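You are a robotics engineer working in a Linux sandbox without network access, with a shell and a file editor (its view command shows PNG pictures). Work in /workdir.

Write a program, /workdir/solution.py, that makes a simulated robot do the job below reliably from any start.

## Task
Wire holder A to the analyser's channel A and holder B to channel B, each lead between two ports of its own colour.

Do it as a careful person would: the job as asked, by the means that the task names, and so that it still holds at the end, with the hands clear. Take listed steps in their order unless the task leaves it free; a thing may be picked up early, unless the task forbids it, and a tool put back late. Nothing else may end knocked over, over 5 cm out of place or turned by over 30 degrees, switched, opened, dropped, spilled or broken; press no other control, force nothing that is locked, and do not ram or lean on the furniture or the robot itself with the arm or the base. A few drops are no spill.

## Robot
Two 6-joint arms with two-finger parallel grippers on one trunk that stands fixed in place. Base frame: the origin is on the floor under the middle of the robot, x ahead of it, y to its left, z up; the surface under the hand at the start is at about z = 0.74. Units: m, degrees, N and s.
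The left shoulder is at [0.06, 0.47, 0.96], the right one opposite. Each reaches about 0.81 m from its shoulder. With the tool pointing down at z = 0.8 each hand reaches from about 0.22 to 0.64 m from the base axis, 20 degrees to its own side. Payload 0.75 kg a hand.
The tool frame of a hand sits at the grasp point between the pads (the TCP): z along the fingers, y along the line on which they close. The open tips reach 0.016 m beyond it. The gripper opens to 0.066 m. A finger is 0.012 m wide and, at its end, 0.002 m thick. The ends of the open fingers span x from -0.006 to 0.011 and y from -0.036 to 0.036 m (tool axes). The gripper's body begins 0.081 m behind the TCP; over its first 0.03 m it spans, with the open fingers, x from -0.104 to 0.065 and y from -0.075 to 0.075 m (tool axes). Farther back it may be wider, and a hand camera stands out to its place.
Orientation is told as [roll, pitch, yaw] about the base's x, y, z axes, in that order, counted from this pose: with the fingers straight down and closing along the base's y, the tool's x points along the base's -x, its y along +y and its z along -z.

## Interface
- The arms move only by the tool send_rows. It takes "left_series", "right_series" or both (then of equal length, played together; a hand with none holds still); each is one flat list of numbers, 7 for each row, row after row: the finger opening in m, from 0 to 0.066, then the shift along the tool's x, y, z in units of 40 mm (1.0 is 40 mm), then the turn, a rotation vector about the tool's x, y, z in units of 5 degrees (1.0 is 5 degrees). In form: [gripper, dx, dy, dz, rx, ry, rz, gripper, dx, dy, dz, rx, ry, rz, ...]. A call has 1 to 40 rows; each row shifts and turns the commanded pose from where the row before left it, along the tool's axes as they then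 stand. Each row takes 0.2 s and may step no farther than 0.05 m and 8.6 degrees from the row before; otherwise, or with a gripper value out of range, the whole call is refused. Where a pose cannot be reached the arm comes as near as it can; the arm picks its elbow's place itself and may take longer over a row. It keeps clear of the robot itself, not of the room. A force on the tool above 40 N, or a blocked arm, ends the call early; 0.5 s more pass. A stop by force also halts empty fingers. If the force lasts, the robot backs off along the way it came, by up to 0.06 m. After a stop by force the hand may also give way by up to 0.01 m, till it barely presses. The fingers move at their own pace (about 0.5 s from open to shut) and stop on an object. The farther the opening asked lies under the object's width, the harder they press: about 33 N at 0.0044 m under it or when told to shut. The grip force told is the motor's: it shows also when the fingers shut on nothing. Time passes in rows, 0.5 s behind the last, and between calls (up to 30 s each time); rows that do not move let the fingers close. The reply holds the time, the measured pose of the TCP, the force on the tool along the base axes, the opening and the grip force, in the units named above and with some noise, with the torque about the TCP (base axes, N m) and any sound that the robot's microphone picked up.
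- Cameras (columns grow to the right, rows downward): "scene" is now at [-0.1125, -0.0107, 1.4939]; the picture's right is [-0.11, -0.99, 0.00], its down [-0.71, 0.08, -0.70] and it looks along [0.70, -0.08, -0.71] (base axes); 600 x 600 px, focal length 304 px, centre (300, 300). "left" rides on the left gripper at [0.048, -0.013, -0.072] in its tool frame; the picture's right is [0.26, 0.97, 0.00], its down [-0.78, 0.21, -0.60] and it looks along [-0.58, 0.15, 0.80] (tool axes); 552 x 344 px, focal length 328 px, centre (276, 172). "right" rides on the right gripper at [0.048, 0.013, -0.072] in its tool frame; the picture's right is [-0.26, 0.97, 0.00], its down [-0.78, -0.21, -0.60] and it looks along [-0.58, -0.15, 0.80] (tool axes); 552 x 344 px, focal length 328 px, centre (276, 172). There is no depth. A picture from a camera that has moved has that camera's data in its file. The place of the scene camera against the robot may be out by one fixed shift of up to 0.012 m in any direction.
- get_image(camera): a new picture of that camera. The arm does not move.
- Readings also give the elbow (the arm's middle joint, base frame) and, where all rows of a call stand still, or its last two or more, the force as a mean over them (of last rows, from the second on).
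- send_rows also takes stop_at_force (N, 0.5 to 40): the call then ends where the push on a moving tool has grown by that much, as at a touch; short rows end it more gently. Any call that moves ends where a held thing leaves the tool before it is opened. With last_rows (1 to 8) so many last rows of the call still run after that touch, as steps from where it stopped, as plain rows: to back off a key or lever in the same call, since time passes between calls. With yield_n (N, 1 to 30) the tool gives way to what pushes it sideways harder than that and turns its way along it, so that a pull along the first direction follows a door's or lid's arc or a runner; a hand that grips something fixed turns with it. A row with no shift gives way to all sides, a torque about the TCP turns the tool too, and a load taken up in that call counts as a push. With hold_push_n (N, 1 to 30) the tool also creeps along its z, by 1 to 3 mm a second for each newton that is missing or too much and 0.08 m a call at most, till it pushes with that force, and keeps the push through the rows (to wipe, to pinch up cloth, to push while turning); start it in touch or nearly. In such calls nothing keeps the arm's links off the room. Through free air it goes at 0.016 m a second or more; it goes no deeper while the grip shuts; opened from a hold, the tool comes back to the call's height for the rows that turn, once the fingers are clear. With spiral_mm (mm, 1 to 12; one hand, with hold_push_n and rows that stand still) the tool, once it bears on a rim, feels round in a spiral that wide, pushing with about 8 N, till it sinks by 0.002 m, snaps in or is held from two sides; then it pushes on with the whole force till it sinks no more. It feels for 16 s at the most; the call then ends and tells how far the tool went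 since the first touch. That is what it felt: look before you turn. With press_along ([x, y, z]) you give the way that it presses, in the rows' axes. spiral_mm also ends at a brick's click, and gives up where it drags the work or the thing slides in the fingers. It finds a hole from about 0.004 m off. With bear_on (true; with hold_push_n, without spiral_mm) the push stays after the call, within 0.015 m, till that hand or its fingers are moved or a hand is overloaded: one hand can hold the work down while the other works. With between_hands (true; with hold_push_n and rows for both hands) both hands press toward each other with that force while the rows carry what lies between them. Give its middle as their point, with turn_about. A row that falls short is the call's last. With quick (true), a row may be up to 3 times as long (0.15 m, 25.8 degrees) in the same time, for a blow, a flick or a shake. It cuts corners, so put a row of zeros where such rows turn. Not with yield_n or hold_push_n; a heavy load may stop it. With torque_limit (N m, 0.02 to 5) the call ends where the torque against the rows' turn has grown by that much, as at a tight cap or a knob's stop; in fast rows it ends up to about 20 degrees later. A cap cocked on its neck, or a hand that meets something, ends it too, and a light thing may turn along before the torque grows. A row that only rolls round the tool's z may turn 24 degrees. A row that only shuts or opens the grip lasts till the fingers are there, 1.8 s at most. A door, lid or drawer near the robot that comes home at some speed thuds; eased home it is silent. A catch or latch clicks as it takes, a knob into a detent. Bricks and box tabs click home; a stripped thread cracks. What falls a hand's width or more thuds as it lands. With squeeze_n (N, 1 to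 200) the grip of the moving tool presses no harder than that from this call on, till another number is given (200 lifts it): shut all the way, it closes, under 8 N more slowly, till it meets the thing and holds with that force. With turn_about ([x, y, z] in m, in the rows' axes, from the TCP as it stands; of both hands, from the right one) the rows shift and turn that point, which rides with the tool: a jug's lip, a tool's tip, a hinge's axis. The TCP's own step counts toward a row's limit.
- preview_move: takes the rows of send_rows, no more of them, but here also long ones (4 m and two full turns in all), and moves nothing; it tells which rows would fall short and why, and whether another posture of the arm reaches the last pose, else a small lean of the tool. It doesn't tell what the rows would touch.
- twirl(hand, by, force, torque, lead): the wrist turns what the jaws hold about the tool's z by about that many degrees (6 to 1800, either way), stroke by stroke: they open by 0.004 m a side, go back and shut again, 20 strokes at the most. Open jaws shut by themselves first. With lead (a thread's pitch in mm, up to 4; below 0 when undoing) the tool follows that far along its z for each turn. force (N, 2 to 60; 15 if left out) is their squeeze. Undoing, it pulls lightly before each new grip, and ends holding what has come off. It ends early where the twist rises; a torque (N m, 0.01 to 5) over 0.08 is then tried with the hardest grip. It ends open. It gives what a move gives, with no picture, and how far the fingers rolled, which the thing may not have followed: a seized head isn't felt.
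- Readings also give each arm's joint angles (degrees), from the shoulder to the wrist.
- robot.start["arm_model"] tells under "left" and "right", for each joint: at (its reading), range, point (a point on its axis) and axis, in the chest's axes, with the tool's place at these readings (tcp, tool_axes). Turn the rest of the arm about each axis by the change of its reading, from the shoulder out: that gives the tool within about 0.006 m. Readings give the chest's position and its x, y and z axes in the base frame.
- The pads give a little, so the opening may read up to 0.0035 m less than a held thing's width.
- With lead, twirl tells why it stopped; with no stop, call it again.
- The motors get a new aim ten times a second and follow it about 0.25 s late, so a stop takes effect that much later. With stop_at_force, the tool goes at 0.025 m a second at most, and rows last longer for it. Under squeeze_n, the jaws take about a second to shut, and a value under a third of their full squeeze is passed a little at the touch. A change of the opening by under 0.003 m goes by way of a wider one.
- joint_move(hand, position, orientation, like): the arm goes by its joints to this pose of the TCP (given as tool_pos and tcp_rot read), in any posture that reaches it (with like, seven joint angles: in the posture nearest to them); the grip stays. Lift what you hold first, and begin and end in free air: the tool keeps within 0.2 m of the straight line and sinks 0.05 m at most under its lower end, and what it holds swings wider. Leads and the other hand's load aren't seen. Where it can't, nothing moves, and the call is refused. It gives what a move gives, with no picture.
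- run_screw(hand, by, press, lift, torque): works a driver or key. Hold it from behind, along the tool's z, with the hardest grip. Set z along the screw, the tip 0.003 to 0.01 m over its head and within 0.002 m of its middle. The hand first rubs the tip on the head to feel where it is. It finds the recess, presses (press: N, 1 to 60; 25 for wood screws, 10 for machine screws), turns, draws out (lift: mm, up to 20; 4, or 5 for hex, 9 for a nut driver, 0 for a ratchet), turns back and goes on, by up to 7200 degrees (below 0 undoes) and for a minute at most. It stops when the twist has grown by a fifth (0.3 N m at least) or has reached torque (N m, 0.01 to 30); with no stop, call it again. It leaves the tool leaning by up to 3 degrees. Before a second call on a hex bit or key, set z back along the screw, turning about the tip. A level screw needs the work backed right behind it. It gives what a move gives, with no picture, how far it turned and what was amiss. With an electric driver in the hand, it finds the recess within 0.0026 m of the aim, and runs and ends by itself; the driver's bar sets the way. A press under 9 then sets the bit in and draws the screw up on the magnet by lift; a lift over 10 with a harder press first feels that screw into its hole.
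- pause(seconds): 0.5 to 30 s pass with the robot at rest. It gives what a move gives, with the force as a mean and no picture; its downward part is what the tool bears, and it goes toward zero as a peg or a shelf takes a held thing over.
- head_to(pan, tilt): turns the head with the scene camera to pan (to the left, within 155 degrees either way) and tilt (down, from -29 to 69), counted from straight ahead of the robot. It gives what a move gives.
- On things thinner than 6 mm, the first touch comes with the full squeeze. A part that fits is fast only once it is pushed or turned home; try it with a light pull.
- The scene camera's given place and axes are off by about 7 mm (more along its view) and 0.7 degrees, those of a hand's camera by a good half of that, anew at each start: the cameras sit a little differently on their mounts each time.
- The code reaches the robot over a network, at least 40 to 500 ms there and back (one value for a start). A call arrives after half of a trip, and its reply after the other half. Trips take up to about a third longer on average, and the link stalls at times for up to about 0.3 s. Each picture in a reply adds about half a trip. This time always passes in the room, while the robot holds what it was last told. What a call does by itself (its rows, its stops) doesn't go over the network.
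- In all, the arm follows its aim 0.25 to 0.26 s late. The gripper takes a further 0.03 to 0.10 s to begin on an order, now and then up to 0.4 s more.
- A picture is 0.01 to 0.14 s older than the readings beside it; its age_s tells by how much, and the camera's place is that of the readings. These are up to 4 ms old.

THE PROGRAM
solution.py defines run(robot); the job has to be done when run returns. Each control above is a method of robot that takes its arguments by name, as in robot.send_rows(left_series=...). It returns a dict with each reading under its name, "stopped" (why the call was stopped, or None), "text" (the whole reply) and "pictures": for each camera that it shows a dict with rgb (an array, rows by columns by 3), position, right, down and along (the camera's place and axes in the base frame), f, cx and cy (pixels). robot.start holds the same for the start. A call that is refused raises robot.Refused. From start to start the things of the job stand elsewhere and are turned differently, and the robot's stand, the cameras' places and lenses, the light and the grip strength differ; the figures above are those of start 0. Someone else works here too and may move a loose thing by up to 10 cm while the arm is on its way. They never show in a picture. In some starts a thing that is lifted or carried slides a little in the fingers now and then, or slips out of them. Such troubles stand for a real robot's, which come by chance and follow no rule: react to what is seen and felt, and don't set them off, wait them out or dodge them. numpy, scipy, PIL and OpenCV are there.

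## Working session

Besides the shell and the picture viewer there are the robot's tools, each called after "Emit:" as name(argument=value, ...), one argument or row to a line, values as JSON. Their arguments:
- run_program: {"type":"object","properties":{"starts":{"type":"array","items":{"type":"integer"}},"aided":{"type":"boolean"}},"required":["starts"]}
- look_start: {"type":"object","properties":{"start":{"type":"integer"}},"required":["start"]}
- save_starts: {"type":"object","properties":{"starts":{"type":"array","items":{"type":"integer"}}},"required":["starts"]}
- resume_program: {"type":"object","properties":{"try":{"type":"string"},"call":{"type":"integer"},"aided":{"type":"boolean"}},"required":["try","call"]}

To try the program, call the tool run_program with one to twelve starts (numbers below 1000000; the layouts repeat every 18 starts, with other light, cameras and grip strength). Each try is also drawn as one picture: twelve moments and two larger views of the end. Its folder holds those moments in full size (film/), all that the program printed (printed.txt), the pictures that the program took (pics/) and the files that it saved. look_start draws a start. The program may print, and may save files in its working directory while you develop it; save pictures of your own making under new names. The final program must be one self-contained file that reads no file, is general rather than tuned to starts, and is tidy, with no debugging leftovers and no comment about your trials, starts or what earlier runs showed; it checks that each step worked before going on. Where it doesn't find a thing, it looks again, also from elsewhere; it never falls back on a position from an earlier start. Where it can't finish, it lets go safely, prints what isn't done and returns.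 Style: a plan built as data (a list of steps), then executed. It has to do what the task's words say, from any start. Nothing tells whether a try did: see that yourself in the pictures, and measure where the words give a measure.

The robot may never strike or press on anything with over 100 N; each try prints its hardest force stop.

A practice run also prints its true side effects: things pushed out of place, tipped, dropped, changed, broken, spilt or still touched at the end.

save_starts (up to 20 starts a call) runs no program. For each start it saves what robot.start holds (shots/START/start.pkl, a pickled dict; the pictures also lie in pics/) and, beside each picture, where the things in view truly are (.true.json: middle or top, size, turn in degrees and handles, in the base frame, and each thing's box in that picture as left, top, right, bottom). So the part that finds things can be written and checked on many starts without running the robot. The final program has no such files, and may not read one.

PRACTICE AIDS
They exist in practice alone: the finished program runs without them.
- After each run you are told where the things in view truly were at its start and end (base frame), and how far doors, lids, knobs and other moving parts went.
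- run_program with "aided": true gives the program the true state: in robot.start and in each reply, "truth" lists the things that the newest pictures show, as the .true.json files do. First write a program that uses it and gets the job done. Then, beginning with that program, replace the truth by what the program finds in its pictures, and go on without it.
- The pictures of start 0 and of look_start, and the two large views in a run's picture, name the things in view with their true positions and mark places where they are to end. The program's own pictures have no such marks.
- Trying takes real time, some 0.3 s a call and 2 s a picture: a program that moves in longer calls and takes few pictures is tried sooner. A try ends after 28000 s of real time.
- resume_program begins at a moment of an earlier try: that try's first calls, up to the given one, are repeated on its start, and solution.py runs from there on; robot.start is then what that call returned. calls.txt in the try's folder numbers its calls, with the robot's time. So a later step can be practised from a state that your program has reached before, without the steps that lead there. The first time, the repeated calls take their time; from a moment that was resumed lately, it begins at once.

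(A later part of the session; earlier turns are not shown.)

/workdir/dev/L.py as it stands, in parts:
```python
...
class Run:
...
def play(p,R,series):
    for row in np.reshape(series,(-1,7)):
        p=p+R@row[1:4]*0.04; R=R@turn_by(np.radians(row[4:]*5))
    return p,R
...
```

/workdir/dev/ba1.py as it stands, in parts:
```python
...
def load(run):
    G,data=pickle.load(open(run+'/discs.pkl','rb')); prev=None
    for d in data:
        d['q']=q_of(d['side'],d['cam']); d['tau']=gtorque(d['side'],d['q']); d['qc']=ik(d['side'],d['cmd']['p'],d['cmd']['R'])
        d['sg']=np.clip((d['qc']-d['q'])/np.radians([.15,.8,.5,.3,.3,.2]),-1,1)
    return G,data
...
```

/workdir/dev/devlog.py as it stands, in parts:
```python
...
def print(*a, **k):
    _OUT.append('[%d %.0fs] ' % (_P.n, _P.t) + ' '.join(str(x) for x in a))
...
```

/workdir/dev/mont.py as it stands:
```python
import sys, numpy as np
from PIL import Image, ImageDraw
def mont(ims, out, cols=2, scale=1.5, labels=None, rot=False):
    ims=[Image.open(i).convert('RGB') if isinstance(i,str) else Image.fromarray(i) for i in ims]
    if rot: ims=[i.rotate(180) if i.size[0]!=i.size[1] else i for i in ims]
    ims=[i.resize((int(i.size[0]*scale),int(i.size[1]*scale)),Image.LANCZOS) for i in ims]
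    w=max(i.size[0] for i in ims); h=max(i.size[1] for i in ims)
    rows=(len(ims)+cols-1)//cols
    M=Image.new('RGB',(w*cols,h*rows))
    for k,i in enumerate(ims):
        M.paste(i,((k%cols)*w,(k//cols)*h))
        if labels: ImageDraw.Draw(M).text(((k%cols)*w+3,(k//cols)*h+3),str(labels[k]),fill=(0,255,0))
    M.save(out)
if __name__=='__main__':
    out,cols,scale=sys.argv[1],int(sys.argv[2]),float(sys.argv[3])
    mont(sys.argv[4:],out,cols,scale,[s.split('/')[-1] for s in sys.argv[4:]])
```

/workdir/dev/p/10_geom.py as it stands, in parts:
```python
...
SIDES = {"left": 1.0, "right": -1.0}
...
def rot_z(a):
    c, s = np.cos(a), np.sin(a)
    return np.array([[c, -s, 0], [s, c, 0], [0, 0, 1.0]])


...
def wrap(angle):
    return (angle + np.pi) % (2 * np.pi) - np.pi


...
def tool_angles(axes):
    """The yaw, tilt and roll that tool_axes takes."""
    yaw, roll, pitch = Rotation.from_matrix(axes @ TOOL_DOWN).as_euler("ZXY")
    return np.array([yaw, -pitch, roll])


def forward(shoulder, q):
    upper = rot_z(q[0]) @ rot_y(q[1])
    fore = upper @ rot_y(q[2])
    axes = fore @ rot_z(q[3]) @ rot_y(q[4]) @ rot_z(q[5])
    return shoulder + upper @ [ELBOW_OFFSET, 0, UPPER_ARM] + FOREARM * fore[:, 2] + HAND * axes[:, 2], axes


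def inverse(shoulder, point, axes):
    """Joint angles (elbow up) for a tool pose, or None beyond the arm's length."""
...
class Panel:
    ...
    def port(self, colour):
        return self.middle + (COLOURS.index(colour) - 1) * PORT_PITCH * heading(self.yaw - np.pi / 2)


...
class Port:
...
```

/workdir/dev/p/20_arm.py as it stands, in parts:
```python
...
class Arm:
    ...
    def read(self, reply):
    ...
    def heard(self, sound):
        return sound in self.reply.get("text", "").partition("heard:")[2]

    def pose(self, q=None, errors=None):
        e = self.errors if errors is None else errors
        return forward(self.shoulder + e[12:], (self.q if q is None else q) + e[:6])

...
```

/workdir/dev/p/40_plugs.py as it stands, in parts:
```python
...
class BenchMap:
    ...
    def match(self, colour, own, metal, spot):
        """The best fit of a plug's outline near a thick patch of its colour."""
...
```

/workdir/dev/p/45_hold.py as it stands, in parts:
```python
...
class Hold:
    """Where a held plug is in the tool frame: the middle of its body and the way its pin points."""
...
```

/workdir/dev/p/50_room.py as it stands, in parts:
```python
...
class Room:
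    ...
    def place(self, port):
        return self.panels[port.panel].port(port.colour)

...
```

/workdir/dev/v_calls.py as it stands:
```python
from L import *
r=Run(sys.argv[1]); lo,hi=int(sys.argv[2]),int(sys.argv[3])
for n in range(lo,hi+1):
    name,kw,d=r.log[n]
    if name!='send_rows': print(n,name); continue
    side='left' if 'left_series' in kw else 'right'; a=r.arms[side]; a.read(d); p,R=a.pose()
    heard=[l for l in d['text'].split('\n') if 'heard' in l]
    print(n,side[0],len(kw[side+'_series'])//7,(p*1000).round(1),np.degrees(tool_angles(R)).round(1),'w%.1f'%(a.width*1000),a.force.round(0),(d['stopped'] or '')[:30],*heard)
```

```bash
cd /workdir/dev; cat t_push.py; python3 v_calls.py 011_start7 136 165; python3 v_calls.py 011_start7 440 460
```

```text
from t_seat import *
def trace(r,n,m,kw):
    a=r.arms[kw['side']]; port=Port(*kw['port']); h=Hold(port.colour,*kw['hold']); s=[]
    for k in range(n,m+1):
        d=r.log[k][2]
        if r.log[k][0]!='send_rows': continue
        a.read(d); p,R=a.pose(); o=(p+R@h.tip()-r.room.place(port))*1000
        s.append('%.1f,%.1f,%.1f|%.0f,%.0f,%.0f'%(*o,*a.force))
    return s
if __name__=='__main__':
    r=Run(sys.argv[1])
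    for n,b,m,ok,kw in seats(r):
        if str(n) in sys.argv[2:]: print(n,ok,'  '.join(trace(r,n,m,kw)))
136 r 1 [ 477.3 -184.3  796.1] [ 0.3 10.5 -0.2] w10.4 [-8. -5.  2.] 
137 r 1 [ 479.1 -183.8  796.1] [-0.  10.5 -0.2] w10.4 [-9. -5.  1.] 
138 r 1 [ 480.5 -184.1  796.1] [-0.1 10.5 -0.2] w10.4 [-9. -6.  1.] 
139 r 1 [ 481.  -183.8  796.3] [-0.2 10.4 -0.3] w10.4 [-12.  -6.   2.] 
140 r 1 [ 481.7 -183.6  796.4] [ 0.2 10.3 -0.2] w10.4 [-12.  -3.   4.] 
141 r 1 [ 484.7 -183.8  797.4] [ 0.4 10.7 -0.2] w10.4 [-12.  -2.   0.] 
142 r 1 [ 488.7 -184.   797. ] [ 0.3 11.   0. ] w10.4 [-12.  -2.  -1.] 
143 r 1 [ 490.4 -183.7  797.2] [ 0.3 10.8 -0.1] w10.4 [-17.  -6.   3.] 
144 r 1 [ 490.8 -183.5  797.2] [ 0.1 10.7 -0.2] w10.4 [-17.  -6.   2.] 
145 r 1 [ 491.9 -183.5  797.1] [ 0.1 10.5 -0.2] w10.3 [-22.  -6.   2.] 
146 r 1 [ 492.  -183.5  797. ] [ 0.1 10.5 -0.3] w10.3 [-29.  -8.   2.] 
147 r 1 [ 492.  -183.5  797. ] [ 0.1 10.4 -0.3] w10.3 [-32.  -8.   2.] 
148 r 1 [ 492.  -183.5  797. ] [ 0.1 10.4 -0.3] w10.3 [-33.  -8.   3.] 
149 r 1 [ 492.  -183.5  797. ] [ 0.1 10.4 -0.3] w10.3 [-34.  -9.  -0.] 
150 r 1 [ 492.1 -183.5  796.9] [ 0.1 10.3 -0.3] w10.3 [-31.  -7.  10.] 
151 r 1 [ 491.9 -183.3  797. ] [ 0.1 10.3 -0.3] w10.3 [-25. -10.   7.] 
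152 r 1 [ 492.2 -183.5  796.8] [ 0.1 10.3 -0.3] w10.3 [-23.   5.  10.] 
153 r 1 [ 492.1 -183.5  796.9] [ 0.1 10.3 -0.3] w10.3 [-30.  -4.   8.] 
154 r 1 [ 492.1 -183.5  796.9] [ 0.1 10.3 -0.3] w10.3 [-30.   0.   4.] 
155 r 1 [ 492.  -183.4  796.9] [ 0.1 10.3 -0.3] w10.3 [-30. -11.  10.] 
156 r 1 [ 492.1 -183.5  796.8] [ 0.1 10.2 -0.3] w10.3 [-34.  -0.   9.] 
157 r 1 [ 491.9 -183.3  797. ] [ 0.1 10.2 -0.3] w10.3 [-36. -15.   2.] 
158 r 1 [ 491.6 -183.5  797.1] [ 0.  10.1 -0.4] w10.3 [-2.  5.  8.] 
159 r 1 [ 486.  -183.5  794.7] [ 0.3  9.4 -0.8] w10.7 [11.  2.  3.] 
160 get_image
161 r 3 [ 476.  -180.   792.7] [ 0.4  7.8 -1.2] w18.7 [-1. -0.  2.] 
162 r 3 [ 460.1 -184.6  782.3] [ 0.6  7.5 -1.4] w18.7 [ 8.  6. -4.] 
163 r 5 [ 467.5 -182.2  788.4] [ 0.3  8.5 -1.1] w18.7 [-0. -1. -3.] 
164 r 4 [ 471.3 -181.2  791.5] [ 0.8  8.9 -0.7] w18.7 [ 0. -0. -3.] 
165 r 5 [ 473.  -179.9  793. ] [ 0.8  9.3 -0.6] w0.0 [-2. -2. -4.] 
440 r 2 [ 458.6 -186.4  803.2] [-0.2 17.3 -0. ] w10.7 [-7. -5.  2.] 
441 r 2 [ 463.4 -187.2  797.2] [ 0.3 17.  -0.4] w10.7 [-7. -6.  1.] 
442 r 2 [ 468.3 -187.2  794.4] [-0.1 16.9 -0.2] w10.7 [-7. -5.  1.] 
443 r 2 [ 471.4 -185.6  795.9] [ 0.  17.3 -0.2] w10.7 [-7. -5.  2.] 
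444 r 1 [ 472.8 -184.7  796.5] [ 0.1 17.3 -0.3] w10.7 [-8. -6.  1.] 
445 r 1 [ 473.9 -184.   796.3] [ 0.2 17.3 -0.3] w10.7 [-8. -7.  1.] 
446 r 1 [ 473.9 -184.1  796.5] [ 0.2 17.3 -0.4] w10.7 [-8. -5. -0.] 
447 r 1 [ 476.8 -185.   798.3] [ 0.5 17.2 -0.5] w10.7 [-8. -4.  0.] 
448 r 1 [ 478.  -183.9  797.6] [ 0.3 17.2 -0.3] w10.7 [-10.  -4.   0.] 
449 r 1 [ 479.2 -183.6  797.1] [ 0.3 17.3 -0.3] w10.7 [-9. -5.  1.] 
450 r 1 [ 480.2 -183.6  797.2] [ 0.4 17.3 -0.3] w10.7 [-10.  -4.  -1.] 
451 r 1 [ 481.3 -183.6  797.3] [ 0.3 17.3 -0.3] w10.7 [-11.  -5.   0.] 
452 r 1 [ 481.9 -183.6  797.1] [ 0.3 17.2 -0.3] w10.7 [-12.  -7.   1.] 
453 r 1 [ 484.  -183.8  797.1] [ 0.6 17.2 -0.4] w10.7 [-7.  0. -0.] 
454 r 1 [ 485.7 -183.8  797.3] [ 0.7 17.1 -0.2] w10.7 [-13.  -5.   1.] 
455 r 1 [ 486.2 -183.8  797.3] [ 0.7 17.  -0.3] w10.7 [-14.  -5.   2.] 
456 r 1 [ 487.6 -183.6  797.2] [ 0.6 17.  -0.3] w10.7 [-15.  -1.   0.] 
457 r 1 [ 487.9 -183.5  797.1] [ 0.6 17.  -0.3] w10.7 [-17.  -4.   0.] 
458 r 1 [ 490.6 -183.8  797.3] [ 0.9 17.  -0.1] w10.7 [-17.  -2.  -2.] 
459 r 1 [ 492.4 -184.   797.1] [ 0.7 17.   0.1] w10.7 [-21.  -3.   0.]  heard: snap
460 r 1 [ 492.3 -183.8  797.1] [ 0.5 17.1  0. ] w10.7 [-3.  1.  2.] 
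```

```bash
cd /workdir/dev; cat > t_cmd.py <<'E'
from L import *
r=Run(sys.argv[1]); lo,hi=int(sys.argv[2]),int(sys.argv[3])
for n in range(lo,hi+1):
    name,kw,d=r.log[n]
    if name!='send_rows': continue
    side='left' if 'left_series' in kw else 'right'
    if len(sys.argv)>4: print(n,d['text'][:600].replace('\n',' | ')); print(np.reshape(kw[side+'_series'],(-1,7))[:,1:4].sum(0)*40)
E
python3 t_cmd.py 011_start7 157 161 t; python3 v_calls.py 011_start7 184 194; python3 v_calls.py 011_start7 290 299
```

```text
157 time: 215.9 | left_tool_pos: [0.259, 0.5006, 1.059] | left_tcp_rot: [-1.8, -2.8, -2.2] | left_ft_force: [-0.1, -0.2, 0.0] | left_torque: [0.04, -0.04, 0.02] | left_gripper_width: 0.066 | left_gripper_force: 0.1 | left_joint angles: [-11.1, -31.6, 0.0, 119.4, 2.3, 90.0, -13.3] | left_elbow: [-0.0445, 0.4498, 1.2477] | right_tool_pos: [0.4932, -0.1876, 0.7985] | right_tcp_rot: [1.7, -9.2, -0.4] | right_ft_force: [-36.5, -15.4, 2.5] | right_torque: [0.63, -2.06, -0.06] | right_gripper_width: 0.0103 | right_gripper_force: 26.9 | right_joint angles: [34.6, 38.7, 0.0, 83.7, -5.1, 49.1, 37.8] | right_elbow: [0.2552, -0.3368, 1.1548
[ -0.6087  21.8363 -16.1225]
158 time: 217.2 | left_tool_pos: [0.259, 0.5006, 1.0591] | left_tcp_rot: [-1.8, -2.8, -2.2] | left_ft_force: [1.1, 0.3, 0.5] | left_torque: [-0.04, -0.01, 0.01] | left_gripper_width: 0.066 | left_gripper_force: 0.2 | left_joint angles: [-11.1, -31.6, 0.0, 119.4, 2.3, 90.0, -13.3] | left_elbow: [-0.0445, 0.4498, 1.2477] | right_tool_pos: [0.4928, -0.1878, 0.7986] | right_tcp_rot: [1.6, -9.1, -0.4] | right_ft_force: [-2.0, 4.8, 7.6] | right_torque: [0.09, -0.63, 0.0] | right_gripper_width: 0.0103 | right_gripper_force: 27.2 | right_joint angles: [34.6, 38.7, 0.0, 83.7, -5.1, 49.3, 37.9] | right_elbow: [0.2552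, -0.3368, 1.1548] | rig
[  0.725  -11.203    7.6701]
159 time: 217.9 | left_tool_pos: [0.259, 0.5006, 1.0591] | left_tcp_rot: [-1.8, -2.8, -2.2] | left_ft_force: [1.0, 0.1, 1.2] | left_torque: [0.03, -0.03, 0.01] | left_gripper_width: 0.066 | left_gripper_force: 0.1 | left_joint angles: [-11.1, -31.6, 0.0, 119.4, 2.3, 90.0, -13.3] | left_elbow: [-0.0445, 0.4498, 1.2477] | right_tool_pos: [0.4872, -0.1876, 0.7962] | right_tcp_rot: [1.3, -8.3, -0.1] | right_ft_force: [11.3, 2.0, 3.3] | right_torque: [0.05, -0.42, 0.1] | right_gripper_width: 0.0107 | right_gripper_force: 26.3 | right_joint angles: [34.9, 38.7, 0.0, 84.2, -4.8, 49.7, 37.8] | right_elbow: [0.2492, -0.3336, 1.1569] | righ
[21.2281 13.3129 -0.3633]
161 time: 219.6 | left_tool_pos: [0.259, 0.5006, 1.0591] | left_tcp_rot: [-1.8, -2.8, -2.2] | left_ft_force: [1.2, 0.7, 0.2] | left_mean force: [0.7, -0.08, 0.05] | left_torque: [-0.04, -0.03, 0.0] | left_gripper_width: 0.066 | left_gripper_force: 0.0 | left_joint angles: [-11.1, -31.6, 0.0, 119.4, 2.3, 90.0, -13.3] | left_elbow: [-0.0445, 0.4498, 1.2477] | right_tool_pos: [0.4771, -0.1838, 0.7942] | right_tcp_rot: [0.9, -6.7, 0.1] | right_ft_force: [-0.7, -0.5, 1.6] | right_mean force: [-0.26, -0.57, 1.13] | right_torque: [0.18, -0.21, 0.04] | right_gripper_width: 0.0187 | right_gripper_force: 0.1 | right_joint angles: [35.7, 38.
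[0. 0. 0.]
184 get_image
185 r 12 [ 444.2 -155.6  777.9] [ 35.2  15.  -14.3] w23.1 [-6. -6.  3.] 
186 r 4 [ 448.6 -157.6  765.5] [ 34.9  15.5 -14.5] w23.1 [-5. -6.  4.] 
187 r 4 [ 449.  -157.9  765.8] [ 34.9  15.5 -14.4] w23.1 [-2. -0. -1.] 
188 r 4 [ 449.2 -156.5  766.9] [ 35.   15.7 -14.6] w23.1 [-0.  1. -2.] 
189 r 4 [ 451.3 -157.6  762. ] [ 34.9  16.  -14.3] w23.1 [-5. -4.  4.] 
190 r 4 [ 447.6 -152.6  759.5] [ 35.7  16.  -14.2] w23.1 [-13.  -3.  18.] 
191 r 4 [ 448.  -152.5  759.4] [ 35.6  16.1 -14.2] w22.9 [-13.  -3.  19.] 
192 r 4 [ 448.  -152.6  759.3] [ 35.6  16.1 -14.1] w22.9 [-11.  -1.  20.] 
193 r 5 [ 447.8 -151.5  756.4] [ 35.3  16.3 -13.8] w0.0 [-7.  2. 14.] 
194 r 1 [ 441.8 -151.1  756.6] [ 35.8  15.6 -13.4] w0.0 [15.  5.  3.] 
290 l 4 [ 258.5  502.1 1059.2] [ 0.2 -0.5 -0.6] w66.0 [6. 1. 4.] 
291 r 12 [ 431.8 -205.   787.2] [69.3 18.3 -0.3] w15.1 [3. 0. 3.] 
292 r 3 [ 429.6 -205.8  769.9] [69.3 17.8  0.2] w15.1 [-4. -4.  3.] 
293 r 1 [ 429.8 -205.5  770.1] [69.  17.9  0.3] w15.1 [-1. -1. -3.] 
294 r 1 [ 432.3 -205.5  771.2] [69.3 17.7 -0.4] w15.1 [-2. -1. -4.] 
295 r 2 [ 431.2 -204.6  765.3] [69.2 18.2 -0.2] w15.1 [-1. -1.  3.] 
296 r 2 [ 430.  -204.8  757.8] [69.1 18.   0.1] w15.1 [-3. -2.  4.] 
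297 r 1 [ 430.2 -204.7  757.8] [69.1 18.   0.1] w15.1 [-3. -3.  3.] 
298 r 5 [ 430.4 -204.5  757.7] [69.1 18.   0.1] w2.1 [-6. -3.  3.] 
299 r 9 [ 352.9 -201.1  767.3] [69.  17.9  0.3] w2.1 [ 7.  4. -5.] 
```

```bash
cd /workdir/dev; python3 - <<'E'
from L import *
import collections,re
r=Run('011_start7')
print(r.log[158][2]['text'][600:]); print(r.log[158][2]['stopped'])
c=collections.Counter()
for p in sorted(glob.glob('/workdir/runs/01[01]_*/log.pkl')):
    log,_=pickle.load(open(p,'rb'))
    for name,kw,d in log:
        for l in d.get('text','').split('\n'):
            k=l.split(':')[0]
            if re.match(r'(left|right)_|time|chest|head',k): continue
            c[(re.sub(r'[-\d.]+','#',l)[:200], bool(d.get('stopped')))]+=1
for k,v in c.most_common(): print(v,k)
E
```

```text
ht joints allow a turn about the tool's z of: [130.0, -210.0]
chest position: [-0.0001, 0.0, 0.9602]
chest axes: [[1.0, 0.0, 0.0003], [0.0, 1.0, -0.0001], [-0.0003, 0.0001, 1.0]]
head pan, tilt: [-13.3, 45.5]
None
4220 ("right joints allow a turn about the tool's z of: [#, #]", False)
2931 ("left joints allow a turn about the tool's z of: [#, #]", False)
2897 ('stops so far: #, the hardest at # N', False)
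1734 ('taken', False)
124 ('heard: snap', False)
55 ('stops so far: #, the hardest at # N', True)
54 ("right joints allow a turn about the tool's z of: [#, #]", True)
54 ('stopped in row # (right hand): the force on the tool passed its limit at # N (the readings are from after the stop); the commanded pose is now the measured one', True)
3 ('left hand out of reach, approached as far as the arm can: row # (row #: joint # at its end (# is at the shoulder); short by # m and # degrees)', False)
1 ('heard: pop', True)
1 ('heard: pop', False)
1 ("right hand out of reach, approached as far as the arm can: row # (row #: the arm can't take that pose from this posture; short by # m and # degrees)", False)
1 ("left joints allow a turn about the tool's z of: [#, #]", True)
1 ('stopped in row # (left hand): the force on the tool passed its limit at # N (the readings are from after the stop); the commanded pose is now the measured one', True)
```

```bash
cd /workdir/dev; cat > t_snap.py <<'E'
from L import *
for p in sys.argv[1:]:
    r=Run(p)
    for n,t,kw in r.notes:
        if t!='snap': continue
        a=r.arms[kw['side']]; port=Port(*kw['port']); h=Hold(port.colour,*kw['hold']); ok=False; last=None
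        for k in range(n+1,len(r.log)):
            name,w,d=r.log[k]
            if name!='send_rows': break
            a.read(d); 
            if d['stopped'] or (last is not None and np.linalg.norm(a.force)<12): break
            last=k
            if a.heard('snap'): ok=True; break
        if last is None: continue
        d=r.log[last][2]; a.read(d); P,R=a.pose(); T=np.array(d[kw['side']+'_torque'])
        loc=(P-r.room.place(port))@rot_z(r.panels[port.panel].yaw)
        edge=(r.room.place(port)+[0,0,0.075]-P)@R
        if port.panel in(1,2) or not ok: print(p[4:],n,kw['side'][0],port.panel,port.colour[0],'OK ' if ok else 'JAM','n%d'%(last-n),'tilt %.0f roll %.0f'%tuple(np.degrees(tool_angles(R))[1:]),'tcp',(loc*1000).round(1)[[0,2]],'edge',(edge*1000).round(1)[[0,2]],'Fx %.0f rz %.0f'%(a.force[0],1000*T[1]/a.force[0]))
E
python3 t_snap.py 011_start{1,2,4,5,6,7,9}
```

```text
start1 177 r 2 r JAM n3 tilt 17 roll 0 tcp [-16.9  15.3] edge [-33.9 -51.9] Fx -16 rz 4
start1 262 r 2 y OK  n6 tilt 19 roll 0 tcp [-14.9  11.1] edge [-35.2 -55.4] Fx -18 rz -8
start1 308 r 2 b OK  n7 tilt 15 roll -0 tcp [-12.4  13.1] edge [-27.8 -56.7] Fx -17 rz -20
start1 455 l 1 y OK  n6 tilt 15 roll -20 tcp [-19.5  15. ] edge [-33.2 -47.7] Fx -26 rz -2
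start1 501 l 1 r OK  n5 tilt 17 roll -10 tcp [-10.2  12.6] edge [-27.6 -55.4] Fx -23 rz 3
start1 615 r 1 b OK  n6 tilt 18 roll 10 tcp [-12.2  13.7] edge [-30.3 -53.4] Fx -23 rz -8
start2 102 r 1 y OK  n5 tilt 19 roll 0 tcp [-21.4  13.8] edge [-40.1 -51. ] Fx -26 rz 2
start2 179 r 1 b OK  n5 tilt 18 roll 0 tcp [-14.1  14.3] edge [-31.9 -53.5] Fx -19 rz -3
start2 256 r 1 r OK  n5 tilt 18 roll 10 tcp [-16.5  10.6] edge [-34.9 -55.1] Fx -26 rz 3
start2 330 r 2 b OK  n5 tilt 17 roll 0 tcp [-16.3  12.2] edge [-34.2 -55.1] Fx -18 rz -2
start2 511 r 2 r OK  n5 tilt 18 roll -0 tcp [-13.4  12.2] edge [-32.  -55.7] Fx -16 rz -26
start2 557 r 2 y OK  n4 tilt 18 roll -0 tcp [-10.1  11.6] edge [-28.7 -57.4] Fx -23 rz 16
start4 77 r 2 b OK  n5 tilt 15 roll -0 tcp [-14.6  13.1] edge [-30.5 -55.8] Fx -17 rz -8
start4 110 r 3 b JAM n1 tilt 9 roll 0 tcp [-24.1  13.7] edge [-33.7 -56.6] Fx -10 rz -30
start4 192 r 2 r OK  n6 tilt 18 roll -0 tcp [-12.8  11.9] edge [-31.9 -55.9] Fx -17 rz -9
start4 274 r 2 y OK  n5 tilt 16 roll -0 tcp [-13.1  11.6] edge [-30.5 -57.2] Fx -21 rz 4
start4 388 l 1 b OK  n5 tilt 18 roll -20 tcp [-14.3  13.1] edge [-30.8 -49.7] Fx -13 rz -24
start4 464 l 1 r OK  n7 tilt 16 roll -10 tcp [-23.4  13. ] edge [-39.1 -51.9] Fx -18 rz -13
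start4 548 l 1 y OK  n5 tilt 27 roll -20 tcp [-17.2  11.9] edge [-41.6 -43.7] Fx -18 rz 4
start5 226 r 2 b OK  n4 tilt 17 roll 0 tcp [-12.6  13.6] edge [-29.7 -55.2] Fx -16 rz -4
start5 301 r 3 r JAM n1 tilt 11 roll -10 tcp [-23.3  13.5] edge [-34.6 -54.6] Fx -7 rz -38
start5 598 r 2 r OK  n4 tilt 18 roll -0 tcp [-13.9  13.8] edge [-32.6 -53.6] Fx -21 rz 3
start5 849 l 1 y OK  n2 tilt 33 roll -30 tcp [-21.2  11.1] edge [-46.3 -32.1] Fx -14 rz -17
start6 168 r 1 y OK  n5 tilt 11 roll 10 tcp [-17.8  11.7] edge [-29.5 -57.5] Fx -18 rz -1
start6 242 l 1 b OK  n4 tilt 25 roll -10 tcp [-24.7  10.4] edge [-49.  -47.2] Fx -13 rz -14
start6 286 l 1 r OK  n6 tilt 18 roll -10 tcp [-13.8  12.4] edge [-31.9 -54.1] Fx -28 rz 4
start6 392 r 2 b OK  n6 tilt 12 roll 0 tcp [-15.3  10.8] edge [-27.9 -59.9] Fx -31 rz 49
start6 485 r 3 r JAM n1 tilt 17 roll -10 tcp [-23.9   9.7] edge [-41.9 -54. ] Fx -10 rz 2
start6 518 r 2 r OK  n5 tilt 18 roll -0 tcp [-12.4  11.6] edge [-31.3 -56.5] Fx -20 rz -3
start6 562 r 2 y OK  n4 tilt 18 roll 0 tcp [-14.4  12.5] edge [-33.4 -54.8] Fx -21 rz 3
start7 142 r 2 b JAM n15 tilt 10 roll -0 tcp [-15.8  12. ] edge [-26.8 -59.2] Fx -36 rz 56
start7 343 r 2 b JAM n16 tilt 10 roll -0 tcp [-16.   10.1] edge [-27.2 -61. ] Fx -8 rz 175
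start7 365 r 2 b JAM n14 tilt 10 roll 0 tcp [-15.9  11.9] edge [-26.9 -59.2] Fx -25 rz 42
start7 386 r 2 b JAM n14 tilt 10 roll -0 tcp [-15.8  11.5] edge [-26.9 -59.6] Fx -28 rz 67
start7 453 r 2 b OK  n6 tilt 17 roll 0 tcp [-15.4  12.1] edge [-33.1 -55.7] Fx -21 rz -4
start7 534 r 2 y OK  n5 tilt 15 roll -0 tcp [-14.7  11.9] edge [-30.1 -57.4] Fx -19 rz 5
start7 581 r 2 r OK  n4 tilt 19 roll -0 tcp [-11.7  10.8] edge [-31.9 -57. ] Fx -20 rz 2
start7 691 r 1 y JAM n14 tilt 12 roll 10 tcp [-14.   10.2] edge [-26.6 -59.3] Fx -27 rz 68
start7 712 r 1 y JAM n8 tilt 12 roll 10 tcp [-14.1  11.1] edge [-26.4 -58.4] Fx -30 rz 58
start7 728 r 1 y JAM n3 tilt 11 roll 10 tcp [-14.6  13.7] edge [-26.2 -56. ] Fx -29 rz 25
start7 781 r 1 y OK  n5 tilt 18 roll 0 tcp [-16.5  11.6] edge [-35.  -55.4] Fx -23 rz 3
start7 830 l 1 r OK  n5 tilt 26 roll -1 tcp [-14.2  14. ] edge [-39.6 -48.5] Fx -22 rz 1
start7 950 r 1 b OK  n4 tilt 18 roll 10 tcp [-13.9  10.4] edge [-32.7 -55.8] Fx -19 rz -16
start9 199 r 2 b OK  n5 tilt 11 roll 0 tcp [-18.6  13.2] edge [-30.2 -57. ] Fx -21 rz 7
start9 245 r 2 y OK  n5 tilt 17 roll -0 tcp [-15.   13.4] edge [-32.3 -54.6] Fx -18 rz -13
start9 323 r 2 r OK  n4 tilt 19 roll -0 tcp [-12.2  11.3] edge [-32.7 -56. ] Fx -16 rz -6
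start9 440 l 1 y OK  n4 tilt 17 roll -20 tcp [-11.9  14.3] edge [-28.  -49.3] Fx -20 rz -7
start9 528 l 1 b OK  n3 tilt 25 roll -10 tcp [-15.2  11.9] edge [-40.1 -49.5] Fx -18 rz 5
start9 614 l 1 r OK  n4 tilt 16 roll -10 tcp [-19.8  12.1] edge [-35.6 -54.1] Fx -19 rz -3
```

```bash
cd /workdir; grep -h "anew\|Letting" runs/011_start{1,2,4,6,9}/out.txt | cut -c1-120; echo; grep -v "^\[[0-9]* [0-9]*s\]   [TSLD]" runs/011_start5/out.txt | cut -c1-150 | head -130
```

```text
[352 474s] Planning anew: the black port of holder B cannot be reached with this grip.
[387 530s] Planning anew: the black port of holder B cannot be reached with this grip.
[130 193s] Planning anew: the fingers did not get hold of the black lead.
[332 451s] Planning anew: the red plug is not free to be gripped.

[42 69s] cal misfit 0.07 [10, 9]
[55 89s] PLAN Take(black [ 0.446 -0.611] yaw-84 s1.13 r t11 r0 a-4 c0.2) Seat(3black) Take(black [ 0.426 -0.283] yaw96 s1.18 r t26 r-8 a-4 c0.4) Seat(
[67 107s]    pinched [ 0.4471 -0.6102  0.746 ] w0.0107 t11 r0 err [2.5 2.2 1.1]
[70 113s]    fit black 0.90 along 1.7 across -0.6 side 0.0 pitch 1.3
[87 129s]    pushed True snap depth 15.2 [ 0.  -0.2] roll -10 F [-17.  -1.  -2.]
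[100 147s] Planning anew: the fingers did not get hold of the black lead.
[116 170s] PLAN Take(black [ 0.433 -0.282] yaw92 s1.18 r t26 r-8 a-4 c0.5) Seat(2black)
[127 188s] Planning anew: the fingers did not get hold of the black lead.
[143 210s] PLAN Take(black [ 0.433 -0.282] yaw92 s1.18 r t26 r-8 a-4 c0.5) Seat(2black)
[154 228s] Planning anew: the fingers did not get hold of the black lead.
[170 251s] PLAN Drag(black [ 0.431 -0.326] -> [ 0.353 -0.431] r)
[180 268s]    pinched [ 0.4309 -0.3256  0.746 ] w0.0020 t18 r0 err [0.3 2.6 2.1]
[200 296s] PLAN Take(black [ 0.363 -0.387] yaw82 s1.02 r t18 r8 a-10 c3.3) Seat(2black)
[212 314s]    pinched [ 0.3631 -0.3852  0.746 ] w0.0107 t18 r8 err [1.8 2.7 2. ]
[215 320s]    fit black 0.90 along 0.7 across 1.9 side -0.0 pitch -1.9
[230 333s]    pushed True snap depth 16.0 [-0.2  0.1] roll 0 F [-16.  -2.   2.]
[246 353s] PLAN Take(yellow [ 0.419 -0.145] yaw72 s1.18 r t11 r0 a-1 c0.5) Seat(2yellow) Take(yellow [ 0.314 -0.457] yaw-110 s0.99 r t11 r0 a-1 c1.4) 
[256 368s]    pinched [ 0.4191 -0.1452  0.746 ] w0.0105 t11 r0 err [-3.   2.9  2.7]
[257 368s] Planning anew: the yellow port of channel B cannot be reached with this grip.
[276 395s] PLAN Take(red [ 0.372 -0.601] yaw-88 s1.20 r t11 r-8 a-4 c0.4) Seat(3red) Take(red [ 0.364 -0.272] yaw88 s1.18 r t18 r8 a-4 c0.3) Seat(2red
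[288 413s]    pinched [ 0.3721 -0.6012  0.746 ] w0.0107 t11 r-8 err [3.3 3.1 0.8]
[291 419s]    fit red 0.95 along -0.3 across 0.2 side 0.1 pitch 1.3
[306 433s]    pushed True snap depth 15.2 [-0.2 -0.2] roll -10 F [-13.   1.  -1.]
[319 451s] Planning anew: the fingers did not get hold of the red lead.
[335 473s] PLAN Take(red [ 0.381 -0.271] yaw72 s1.19 r t18 r8 a-4 c0.6) Seat(2red)
[346 488s] Planning anew: the fingers did not get hold of the red lead.
[362 510s] PLAN Take(red [ 0.379 -0.272] yaw72 s1.19 r t18 r8 a-4 c0.9) Seat(2red)
[373 527s] Planning anew: the fingers did not get hold of the red lead.
[389 549s] PLAN Take(red [ 0.377 -0.271] yaw72 s1.20 r t18 r8 a-4 c0.6) Seat(2red)
[400 565s] Planning anew: the fingers did not get hold of the red lead.
[416 587s] PLAN Drag(red [ 0.354 -0.33 ] -> [ 0.336 -0.484] r)
[425 602s] Planning anew: the fingers did not get hold of the red lead.
[441 623s] PLAN Drag(red [ 0.351 -0.349] -> [ 0.336 -0.502] r)
[450 639s] Planning anew: the fingers did not get hold of the red lead.
[466 661s] PLAN Drag(red [ 0.361 -0.312] -> [ 0.404 -0.164] r)
[475 675s] Planning anew: the fingers did not get hold of the red lead.
[491 697s] PLAN Drag(red [ 0.36  -0.386] -> [ 0.387 -0.502] r)
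[501 713s]    pinched [ 0.3596 -0.3863  0.746 ] w0.0019 t18 r0 err [-1.8  1.8  2.5]
[520 742s] PLAN Take(red [ 0.369 -0.398] yaw94 s1.19 r t18 r0 a-4 c0.1) Seat(2red)
[532 759s] Planning anew: the fingers did not get hold of the red lead.
[548 782s] PLAN Take(red [ 0.367 -0.397] yaw94 s1.19 r t18 r0 a-4 c0.2) Seat(2red)
[558 797s] Planning anew: the fingers did not get hold of the red lead.
[574 820s] PLAN Take(red [ 0.366 -0.397] yaw94 s1.19 r t18 r0 a-4 c0.2) Seat(2red)
[585 838s]    pinched [ 0.3671 -0.3952  0.746 ] w0.0103 t18 r0 err [-1.3 -0.   2.2]
[588 845s]    fit red 0.93 along -1.6 across 0.9 side 0.2 pitch 0.5
[602 857s]    pushed True snap depth 15.7 [-0.1  0.4] roll 0 F [-21.  -5.   3.]
[618 877s] PLAN Take(yellow [ 0.386 -0.128] yaw62 s1.17 r t11 r0 a-1 c2.6) Seat(2yellow) Take(yellow [ 0.315 -0.443] yaw-98 s1.00 r t11 r0 a-4 c1.1) S
[630 893s]    pinched [ 0.3871 -0.1262  0.746 ] w0.0108 t11 r0 err [1.1 3.1 3. ]
[631 894s] Planning anew: the yellow port of channel B cannot be reached with this grip.
[651 921s] PLAN Take(yellow [ 0.422 -0.162] yaw46 s1.15 r t11 r0 a-4 c3.2) Seat(2yellow) Take(yellow [ 0.316 -0.442] yaw-100 s0.95 r t11 r0 a-10 c1.0)
[663 937s]    pinched [ 0.4241 -0.1612  0.746 ] w0.0109 t11 r0 err [1.1 3.7 2.6]
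[664 938s] Planning anew: the yellow port of channel B cannot be reached with this grip.
[683 965s] PLAN Take(yellow [ 0.389 -0.146] yaw58 s1.17 r t11 r0 a-4 c2.9) Seat(2yellow) Take(yellow [ 0.316 -0.443] yaw-100 s1.03 r t11 r0 a-4 c0.9) 
[694 979s] Planning anew: the fingers did not get hold of the yellow lead.
[710 1000s] PLAN Take(yellow [ 0.389 -0.146] yaw58 s1.18 r t11 r0 a-1 c2.6) Seat(2yellow) Take(yellow [ 0.316 -0.443] yaw-100 s0.96 r t11 r0 a-10 c1.1
[721 1016s] Planning anew: the fingers did not get hold of the yellow lead.
[737 1037s] PLAN Take(black [ 0.479 -0.006] yaw-82 s1.11 l t26 r0 a-4 c0.6) LayDown([0.353 0.084] yaw-90)
[748 1057s]    pinched [ 0.4791 -0.0062  0.746 ] w0.0102 t26 r8 err [-1.8 -6.4  2. ]
[769 1088s] PLAN Take(yellow [0.5   0.298] yaw74 s1.18 l t18 r0 a-4 c0.0) Seat(0yellow) Take(yellow [ 0.394 -0.009] yaw-112 s1.15 l t34 r0 a-10 c2.9) 
[781 1107s]    pinched [0.4991 0.2978 0.746 ] w0.0106 t18 r0 err [-3.6 -6.7  0.8]
[784 1113s]    fit yellow 0.86 along 3.0 across -1.4 side 0.5 pitch -1.2
[801 1128s]    pushed True snap depth 16.0 [ 0.9 -1. ] roll 0 F [-19.   4.   3.]
[815 1149s]    pinched [ 0.3941 -0.0102  0.746 ] w0.0108 t34 r0 err [-1.3 -4.6  1.3]
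[818 1157s]    fit yellow 0.83 along 1.3 across -0.3 side 0.2 pitch 1.3
[831 1169s]    pushed False enter depth 2.0 [ 1.4 -4.1] roll -30 F [-12.  -6.  -1.]
[835 1174s]    fit yellow 0.83 along 0.1 across -0.1 side 0.0 pitch -0.3
[851 1189s]    pushed True snap depth 15.7 [-1.5 -2. ] roll -30 F [-14.  13.   2.]
[867 1211s] PLAN Take(black [0.447 0.316] yaw96 s1.20 l t18 r0 a-4 c0.0) Seat(0black) Take(black [0.348 0.037] yaw-172 s1.06 r t11 r-15 a-4 c1.6) Seat
[879 1231s]    pinched [0.4481 0.3178 0.746 ] w0.0102 t18 r0 err [-2.3 -5.2  1.1]
[882 1238s]    fit black 0.76 along -1.3 across -0.0 side 0.4 pitch -0.5
[898 1252s]    pushed False enter depth 1.0 [-3.  8.] roll 0 F [-11.  -1.  -1.]
[902 1257s]    fit black 0.76 along 0.2 across -0.2 side -0.1 pitch 0.2
[924 1276s]    pushed True snap depth 17.6 [0.6 0.2] roll 0 F [-17.   4.   4.]
[931 1292s] Planning anew: the black plug is not free to be gripped.
[945 1316s] PLAN Take(black [0.348 0.034] yaw-180 s1.11 r t11 r-8 a-4 c0.9) Seat(1black)
[956 1336s] Planning anew: the fingers did not get hold of the black lead.
[972 1363s] PLAN Take(black [0.353 0.025] yaw-172 s1.03 r t11 r-8 a-4 c1.2) Seat(1black)
[983 1384s] Planning anew: the fingers did not get hold of the black lead.
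[1000 1412s] PLAN Take(red [ 0.312 -0.111] yaw-92 s1.20 r t18 r0 a-10 c1.0) Seat(1red) Take(red [0.323 0.216] yaw88 s1.18 l t18 r0 a-10 c1.1) Seat(0re
[1011 1431s] Planning anew: the fingers did not get hold of the red lead.
[1027 1454s] PLAN Take(black [0.353 0.017] yaw-158 s0.88 r t5 r-8 a-10 c1.7) Seat(1black)
[1031 1468s] Planning anew: the black plug is not free to be gripped.
[1045 1492s] PLAN Take(red [0.323 0.216] yaw88 s1.19 l t18 r0 a-1 c1.4) Seat(0red)
[1056 1512s]    pinched [0.3231 0.2178 0.746 ] w0.0107 t18 r0 err [-2.2 -4.3  1.4]
[1059 1518s]    fit red 0.83 along -0.9 across 0.6 side 0.3 pitch -1.4
[1073 1530s]    pushed False enter depth 1.4 [-0.8  9.2] roll 0 F [-16.   2.  -2.]
[1077 1535s]    fit red 0.88 along -0.1 across -0.2 side -0.0 pitch 1.7
[1093 1550s]    pushed False enter depth 1.3 [-1.1  6.5] roll 0 F [-10.  -4.  -0.]
[1097 1555s]    fit red 0.88 along 0.0 across -0.0 side -0.0 pitch 0.3
[1110 1568s]    pushed False enter depth 1.2 [ 1.8 -3.9] roll 0 F [-13.   1.  -4.]
[1114 1572s]    fit red 0.83 along -0.4 across 0.5 side -0.0 pitch 0.5
[1129 1587s]    pushed False enter depth 0.7 [-0.   4.4] roll 0 F [-14.   2.  -4.]
[1133 1592s]    fit red 0.83 along -0.1 across 0.0 side -0.0 pitch 0.7
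[1148 1605s]    pushed False enter depth 0.7 [-3.6  6.7] roll 0 F [-11.  -1.  -2.]
[1152 1610s]    fit red 0.79 along -0.2 across 0.2 side -0.0 pitch 0.2
[1166 1623s]    pushed False enter depth 0.7 [-0.7  5. ] roll 0 F [-14.   0.   2.]
[1170 1628s]    fit red 0.81 along -0.2 across 0.2 side -0.1 pitch 0.2
[1188 1644s]    pushed False enter depth 6.1 [0.1 5.6] roll 0 F [-17.   7.  -1.]
[1190 1647s] Planning anew: the pin does not find the hole of the red port of holder A.
[1210 1674s] PLAN Take(black [0.358 0.01 ] yaw-148 s0.90 l t18 r0 a-7 c1.7) LayDown([ 0.353 -0.058] yaw-90)
[1222 1697s]    pinched [0.3571 0.0108 0.746 ] w0.0107 t18 r0 err [-1.3 -5.4  1.3]
[1243 1728s] PLAN Take(red [0.415 0.198] yaw12 s1.20 l t18 r0 a-10 c3.3) Seat(0red) Take(red [ 0.317 -0.073] yaw-96 s1.20 r t18 r0 a-7 c0.7) Seat(1red
[1255 1747s]    pinched [0.4151 0.1978 0.746 ] w0.0107 t18 r0 err [-4.4 -4.4  0.9]
[1258 1750s]    fit red 0.88 along 3.3 across -0.3 side 0.2 pitch -3.5
[1273 1764s]    pushed False enter depth 4.4 [-2.5 11. ] roll 0 F [-17.   3.   2.]
[1277 1769s]    fit red 0.88 along -1.7 across -1.3 side 0.3 pitch 8.8
[1293 1785s]    pushed False enter depth 1.5 [-6.2 14.7] roll 0 F [-14.   1.   4.]
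[1297 1790s]    fit red 0.88 along 1.6 across -0.7 side 0.3 pitch -0.4
[1313 1804s]    pushed False enter depth 3.4 [-3.8  8.8] roll 0 F [-13.  -1.   3.]
[1317 1809s]    fit red 0.81 along 0.1 across -1.1 side 0.0 pitch 3.6
[1333 1824s]    pushed False enter depth 4.2 [-2.6  9.9] roll 0 F [-12.  -2.   3.]
[1337 1829s]    fit red 0.81 along 0.4 across -0.9 side 0.2 pitch 1.8
[1353 1843s]    pushed False enter depth 4.7 [-6.9 11.5] roll 0 F [-12.  -2.   4.]
[1357 1848s]    fit red 0.81 along 0.2 across -0.5 side 0.0 pitch 1.8
[1372 1862s]    pushed False enter depth 5.0 [-3.4 12.7] roll 0 F [-14.   2.   2.]
[1376 1867s]    fit red 0.76 along -0.0 across -0.1 side 0.0 pitch 0.7
[1391 1880s]    pushed False enter depth 5.2 [ 3.6 -5.6] roll 0 F [-17.   4.   1.]
[1393 1883s] Planning anew: the pin does not find the hole of the red port of holder A.
[1413 1911s] PLAN Take(black [ 0.346 -0.067] yaw-100 s1.07 r t18 r0 a-4 c0.0) Seat(1black)
[1423 1924s] Planning anew: the fingers did not get hold of the black lead.
[1439 1947s] PLAN Take(black [ 0.346 -0.067] yaw-100 s1.04 r t18 r0 a-4 c0.0) Seat(1black)
[1450 1965s] Planning anew: the fingers did not get hold of the black lead.
[1466 1988s] PLAN Take(red [0.427 0.216] yaw12 s1.19 l t18 r0 a-10 c0.5) Seat(0red) Take(red [ 0.319 -0.055] yaw-94 s1.20 r t18 r0 a-10 c1.2) Seat(1re
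[1468 1994s] Planning anew: the red plug is not free to be gripped.
[1481 2010s] PLAN Take(black [ 0.347 -0.067] yaw-100 s1.06 r t18 r0 a-4 c0.0) Seat(1black)
[1491 2026s] Planning anew: the fingers did not get hold of the black lead.
[1507 2049s] PLAN Drag(black [ 0.356 -0.025] -> [0.286 0.12 ] l)
[1516 2066s]    pinched [ 0.3562 -0.0253  0.746 ] w0.0016 t18 r0 err [-0.4 -5.5  1.3]
[1536 2096s] PLAN Take(black [0.276 0.092] yaw-148 s0.95 l t26 r0 a-4 c1.7) Seat(1black)
[1548 2120s]    pinched [0.2751 0.0908 0.746 ] w0.0107 t26 r0 err [-2.7 -4.6  1.5]
```

```bash
cd /workdir/dev; python3 - <<'E'
from L import *
for p in sorted(glob.glob('/workdir/runs/01[01]_*/log.pkl')):
    r=Run(p.split('/')[-2])
    for n,(name,kw,d) in enumerate(r.log):
        if 'out of reach' in d.get('text',''):
            print(r.path,n,[l for l in d['text'].split('\n') if 'out of reach' in l], len(kw.get('left_series',kw.get('right_series')))//7)
E
sed -n '/^\[1548/,$p' ../runs/011_start5/out.txt | grep -v "^\[[0-9]* [0-9]*s\]   [TSLD]" | cut -c1-130 | head -40; tail -3 ../runs/011_start5/out.txt | cut -c1-300
```

```text
010_start2 507 ["right hand out of reach, approached as far as the arm can: row 1 (row 1: the arm can't take that pose from this posture; short by 0.0 m and 3.0 degrees)"] 3
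011_start8 192 ['left hand out of reach, approached as far as the arm can: row 1 (row 1: joint 5 at its end (1 is at the shoulder); short by 0.02 m and 2.0 degrees)'] 8
011_start8 412 ['left hand out of reach, approached as far as the arm can: row 12 (row 12: joint 5 at its end (1 is at the shoulder); short by 0.004 m and 0.0 degrees)'] 14
011_start8 631 ['left hand out of reach, approached as far as the arm can: row 2 (row 2: joint 5 at its end (1 is at the shoulder); short by 0.018 m and 4.0 degrees)'] 9
[1548 2120s]    pinched [0.2751 0.0908 0.746 ] w0.0107 t26 r0 err [-2.7 -4.6  1.5]
[1549 2121s] Planning anew: the black port of channel A cannot be reached with this grip.
[1569 2152s] PLAN Take(black [ 0.346 -0.024] yaw-78 s1.05 r t11 r0 a-10 c0.7) Seat(1black)
[1579 2166s] Planning anew: the fingers did not get hold of the black lead.
[1595 2188s] PLAN Take(black [ 0.346 -0.024] yaw-78 s1.00 r t11 r0 a-10 c0.8) Seat(1black)
[1606 2204s] Planning anew: the fingers did not get hold of the black lead.
[1622 2226s] PLAN Take(red [ 0.307 -0.042] yaw-78 s1.20 r t18 r0 a-4 c0.6) Seat(1red) Take(red [0.428 0.216] yaw14 s1.20 l t18 r0 
[1633 2242s] Planning anew: the fingers did not get hold of the red lead.
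[1649 2265s] PLAN Take(black [ 0.346 -0.022] yaw-78 s1.00 r t11 r0 a-7 c0.8) Seat(1black)
[1660 2282s] Planning anew: the fingers did not get hold of the black lead.
[1676 2304s] PLAN Drag(black [0.372 0.041] -> [0.353 0.173] l)
[1684 2323s] Planning anew: the fingers did not get hold of the black lead.
[1700 2349s] PLAN Drag(black [0.414 0.099] -> [0.437 0.244] l)
[1709 2364s] Planning anew: the fingers did not get hold of the black lead.
[1725 2385s] PLAN Drag(black [0.386 0.045] -> [0.353 0.191] l)
[1734 2405s] Planning anew: the fingers did not get hold of the black lead.
[1750 2431s] PLAN Drag(black [0.395 0.11 ] -> [0.437 0.262] l)
[1760 2448s]    pinched [0.3954 0.1097 0.746 ] w0.0018 t11 r0 err [ 3.1 -3.6  2.6]
[1768 2463s] Not done: ['the red port of holder A', 'the red port of channel A', 'the black port of channel A', 'the yellow port o
[1750 2431s]   Drag(black [0.395 0.11 ] -> [0.437 0.262] l)
[1760 2448s]    pinched [0.3954 0.1097 0.746 ] w0.0018 t11 r0 err [ 3.1 -3.6  2.6]
[1768 2463s] Not done: ['the red port of holder A', 'the red port of channel A', 'the black port of channel A', 'the yellow port of channel B', 'the yellow port of holder B']
```

```bash
cd /workdir/dev; python3 v_calls.py 011_start5 772 783;  python3 v_calls.py 011_start5 1057 1074; python3 - <<'E'
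from L import *
r=Run('011_start5'); print([np.r_[np.degrees(e[:6]),e[6:9]*1000,np.degrees(e[9:12]),e[12:]*1000].round(1) for e in r.cals[0][1]['errors']])
for side in SIDES:
  a=r.arms[side]; a.read(r.log[0][2]); p,R=forward(a.shoulder,a.q); L=[]
  for n,(name,kw,d) in enumerate(r.log):
    if name=='send_rows' and side+'_series' in kw:
        p,R=play(p,R,kw[side+'_series']); a.read(d)
        if d['stopped']: print('stop',n); p,R=forward(a.shoulder,a.q)
        if np.linalg.norm(a.force)<9: L.append(np.degrees(wrap(inverse(a.shoulder,p,R)-a.q)))
  L=np.array(L)
  for part in np.array_split(L,6): print(side,np.percentile(part,10,axis=0).round(2),np.percentile(part,90,axis=0).round(2))
E
```

```text
772 get_image
773 l 11 [495.7 292.4 774.6] [74.1 17.   1.7] w23.3 [ 1. -1.  2.] 
774 l 2 [497.6 291.1 770.8] [74.  16.6  0.5] w23.3 [ 2. -2.  1.] 
775 l 2 [496.8 291.  768.7] [73.9 16.4  0.5] w23.3 [-2.  0.  1.] 
776 l 2 [496.1 292.2 769.2] [74.1 16.7  0.7] w23.3 [ 2. -1.  1.] 
777 l 2 [493.3 293.6 759.2] [74.2 16.7  1.5] w22.1 [-5.  1. 16.] 
778 l 2 [493.7 293.4 759. ] [74.2 16.8  1.3] w21.4 [-10.   3.  22.] 
779 l 2 [494.  293.2 758.9] [74.3 17.   1.2] w21.1 [-13.   4.  23.] 
780 l 2 [494.  293.2 758.9] [74.3 17.   1.2] w20.7 [-15.   5.  17.] 
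781 l 5 [495.9 292.6 758.9] [74.3 16.9  0.8] w10.6 [-8.  3. 11.] 
782 l 3 [489.8 295.8 762.2] [74.2 17.   3.1] w10.6 [ 6. -4. -5.] 
783 l 21 [448.9  90.6 802.9] [-0.4 14.9 -0.3] w10.6 [-6.  8.  2.] 
1057 l 3 [317.3 215.4 776.3] [88.3 18.3  2.1] w10.7 [ 3. -3. -5.] 
1058 l 21 [447.1 171.1 804.8] [-0.2 15.5 -0.5] w10.7 [-0.  0.  2.] 
1059 get_image
1060 l 3 [455.8 170.2 797.6] [-0.4 14.3 -0.1] w10.7 [-7.  4.  1.] 
1061 l 2 [458.5 171.7 797.9] [ 0.  14.1 -0.8] w10.7 [-6.  4.  1.] 
1062 l 2 [465.1 168.1 789.5] [-0.2 14.2 -0.7] w10.7 [-6.  5.  2.] 
1063 l 3 [467.2 171.4 789.6] [-0.4 14.3 -0.5] w10.7 [ 2. -2. -1.] 
1064 l 1 [465.6 173.9 789.5] [-0.2 14.  -0.2] w10.7 [ 7. -6. -5.] 
1065 l 1 [469.  178.  798.4] [ 0.2 14.6 -0.7] w10.7 [ 6. -6. -4.] 
1066 l 1 [470.  179.  799.4] [ 0.2 14.4 -0.6] w10.7 [-2.  1. -4.] 
1067 l 1 [475.6 179.6 803.9] [ 0.6 14.8 -0.7] w10.7 [-4.  1. -3.] 
1068 l 1 [476.3 178.4 806.3] [ 0.7 14.4 -0.7] w10.7 [-15.   7.  -1.] 
1069 l 1 [476.4 178.1 807.9] [ 0.9 14.3 -0.6] w10.7 [-18.   7.  -2.] 
1070 l 1 [476.3 177.5 807.5] [ 0.9 14.4 -0.7] w10.7 [-14.   5.   5.] 
1071 l 1 [476.2 177.5 807.5] [ 0.7 14.3 -0.6] w10.7 [-16.   3.   1.] 
1072 l 1 [476.2 175.  807.8] [ 0.5 14.6 -0.9] w10.6 [-8.  3.  0.] 
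1073 l 1 [476.3 174.9 807.9] [ 0.5 14.6 -0.9] w10.6 [-16.   2.  -2.] 
1074 l 1 [474.7 171.  804.6] [ 0.7 13.3 -1.7] w10.6 [-6.  6.  2.] 
[array([ 0.5, -0. ,  0.2, -2.5, -0.4, -2.2,  4. ,  1.5, -8.9, -0.1,  0.2, -0. ,  0.5,  0.4,  2.5]), array([ 0.2,  0.1,  0.5, -1.8,  0.3, -0.3,  0.8,  0.1, -3.1,  0.1, -0.3, -0. , -1.2,  0.1,  4.6])]
left [-0.72 -2.84 -0.12  0.46 -1.61 -1.3 ] [ 0.55  0.58  2.02  2.39 -0.05  0.35]
left [-0.12 -3.06  0.89  1.23 -1.64 -3.4 ] [ 0.76 -0.93  3.55  4.84 -0.51  0.45]
left [ 0.03 -2.79  0.84  2.33 -1.27 -2.14] [ 0.54 -0.72  1.58  3.37 -0.48 -1.29]
left [ 0.12 -3.18  0.78  1.54 -1.8  -2.4 ] [ 0.55 -0.59  2.78  3.77 -0.41  0.26]
left [ 0.1  -2.92  0.72  1.47 -0.89 -2.88] [ 0.62 -0.67  1.87  4.17  0.14 -0.09]
left [-0.12 -2.94  0.69  1.3  -2.43 -1.32] [ 0.66 -0.87  4.15  2.58 -0.46  0.54]
stop 501
stop 532
stop 558
right [-0.3  -1.44 -0.32 -1.83 -0.97  0.08] [ 0.44  0.73  0.46 -0.25  0.31  1.52]
right [-0.22 -1.49 -0.61 -1.75 -0.73  0.37] [ 0.42  0.8   0.34 -0.55  0.4   1.7 ]
right [-0.19 -1.2  -0.83 -1.36 -0.75  0.34] [ 0.82  0.97  0.13 -0.42  0.12  1.67]
right [-0.26 -1.15 -0.87 -0.49 -0.52 -0.95] [0.23 0.83 0.33 1.2  0.46 0.66]
right [-0.34 -2.   -0.85 -0.25 -0.34 -0.91] [0.58 0.73 0.29 1.2  0.48 0.51]
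right [-0.28 -1.7  -0.99 -0.43 -0.23 -0.48] [0.62 0.83 0.48 1.02 0.65 0.68]
```

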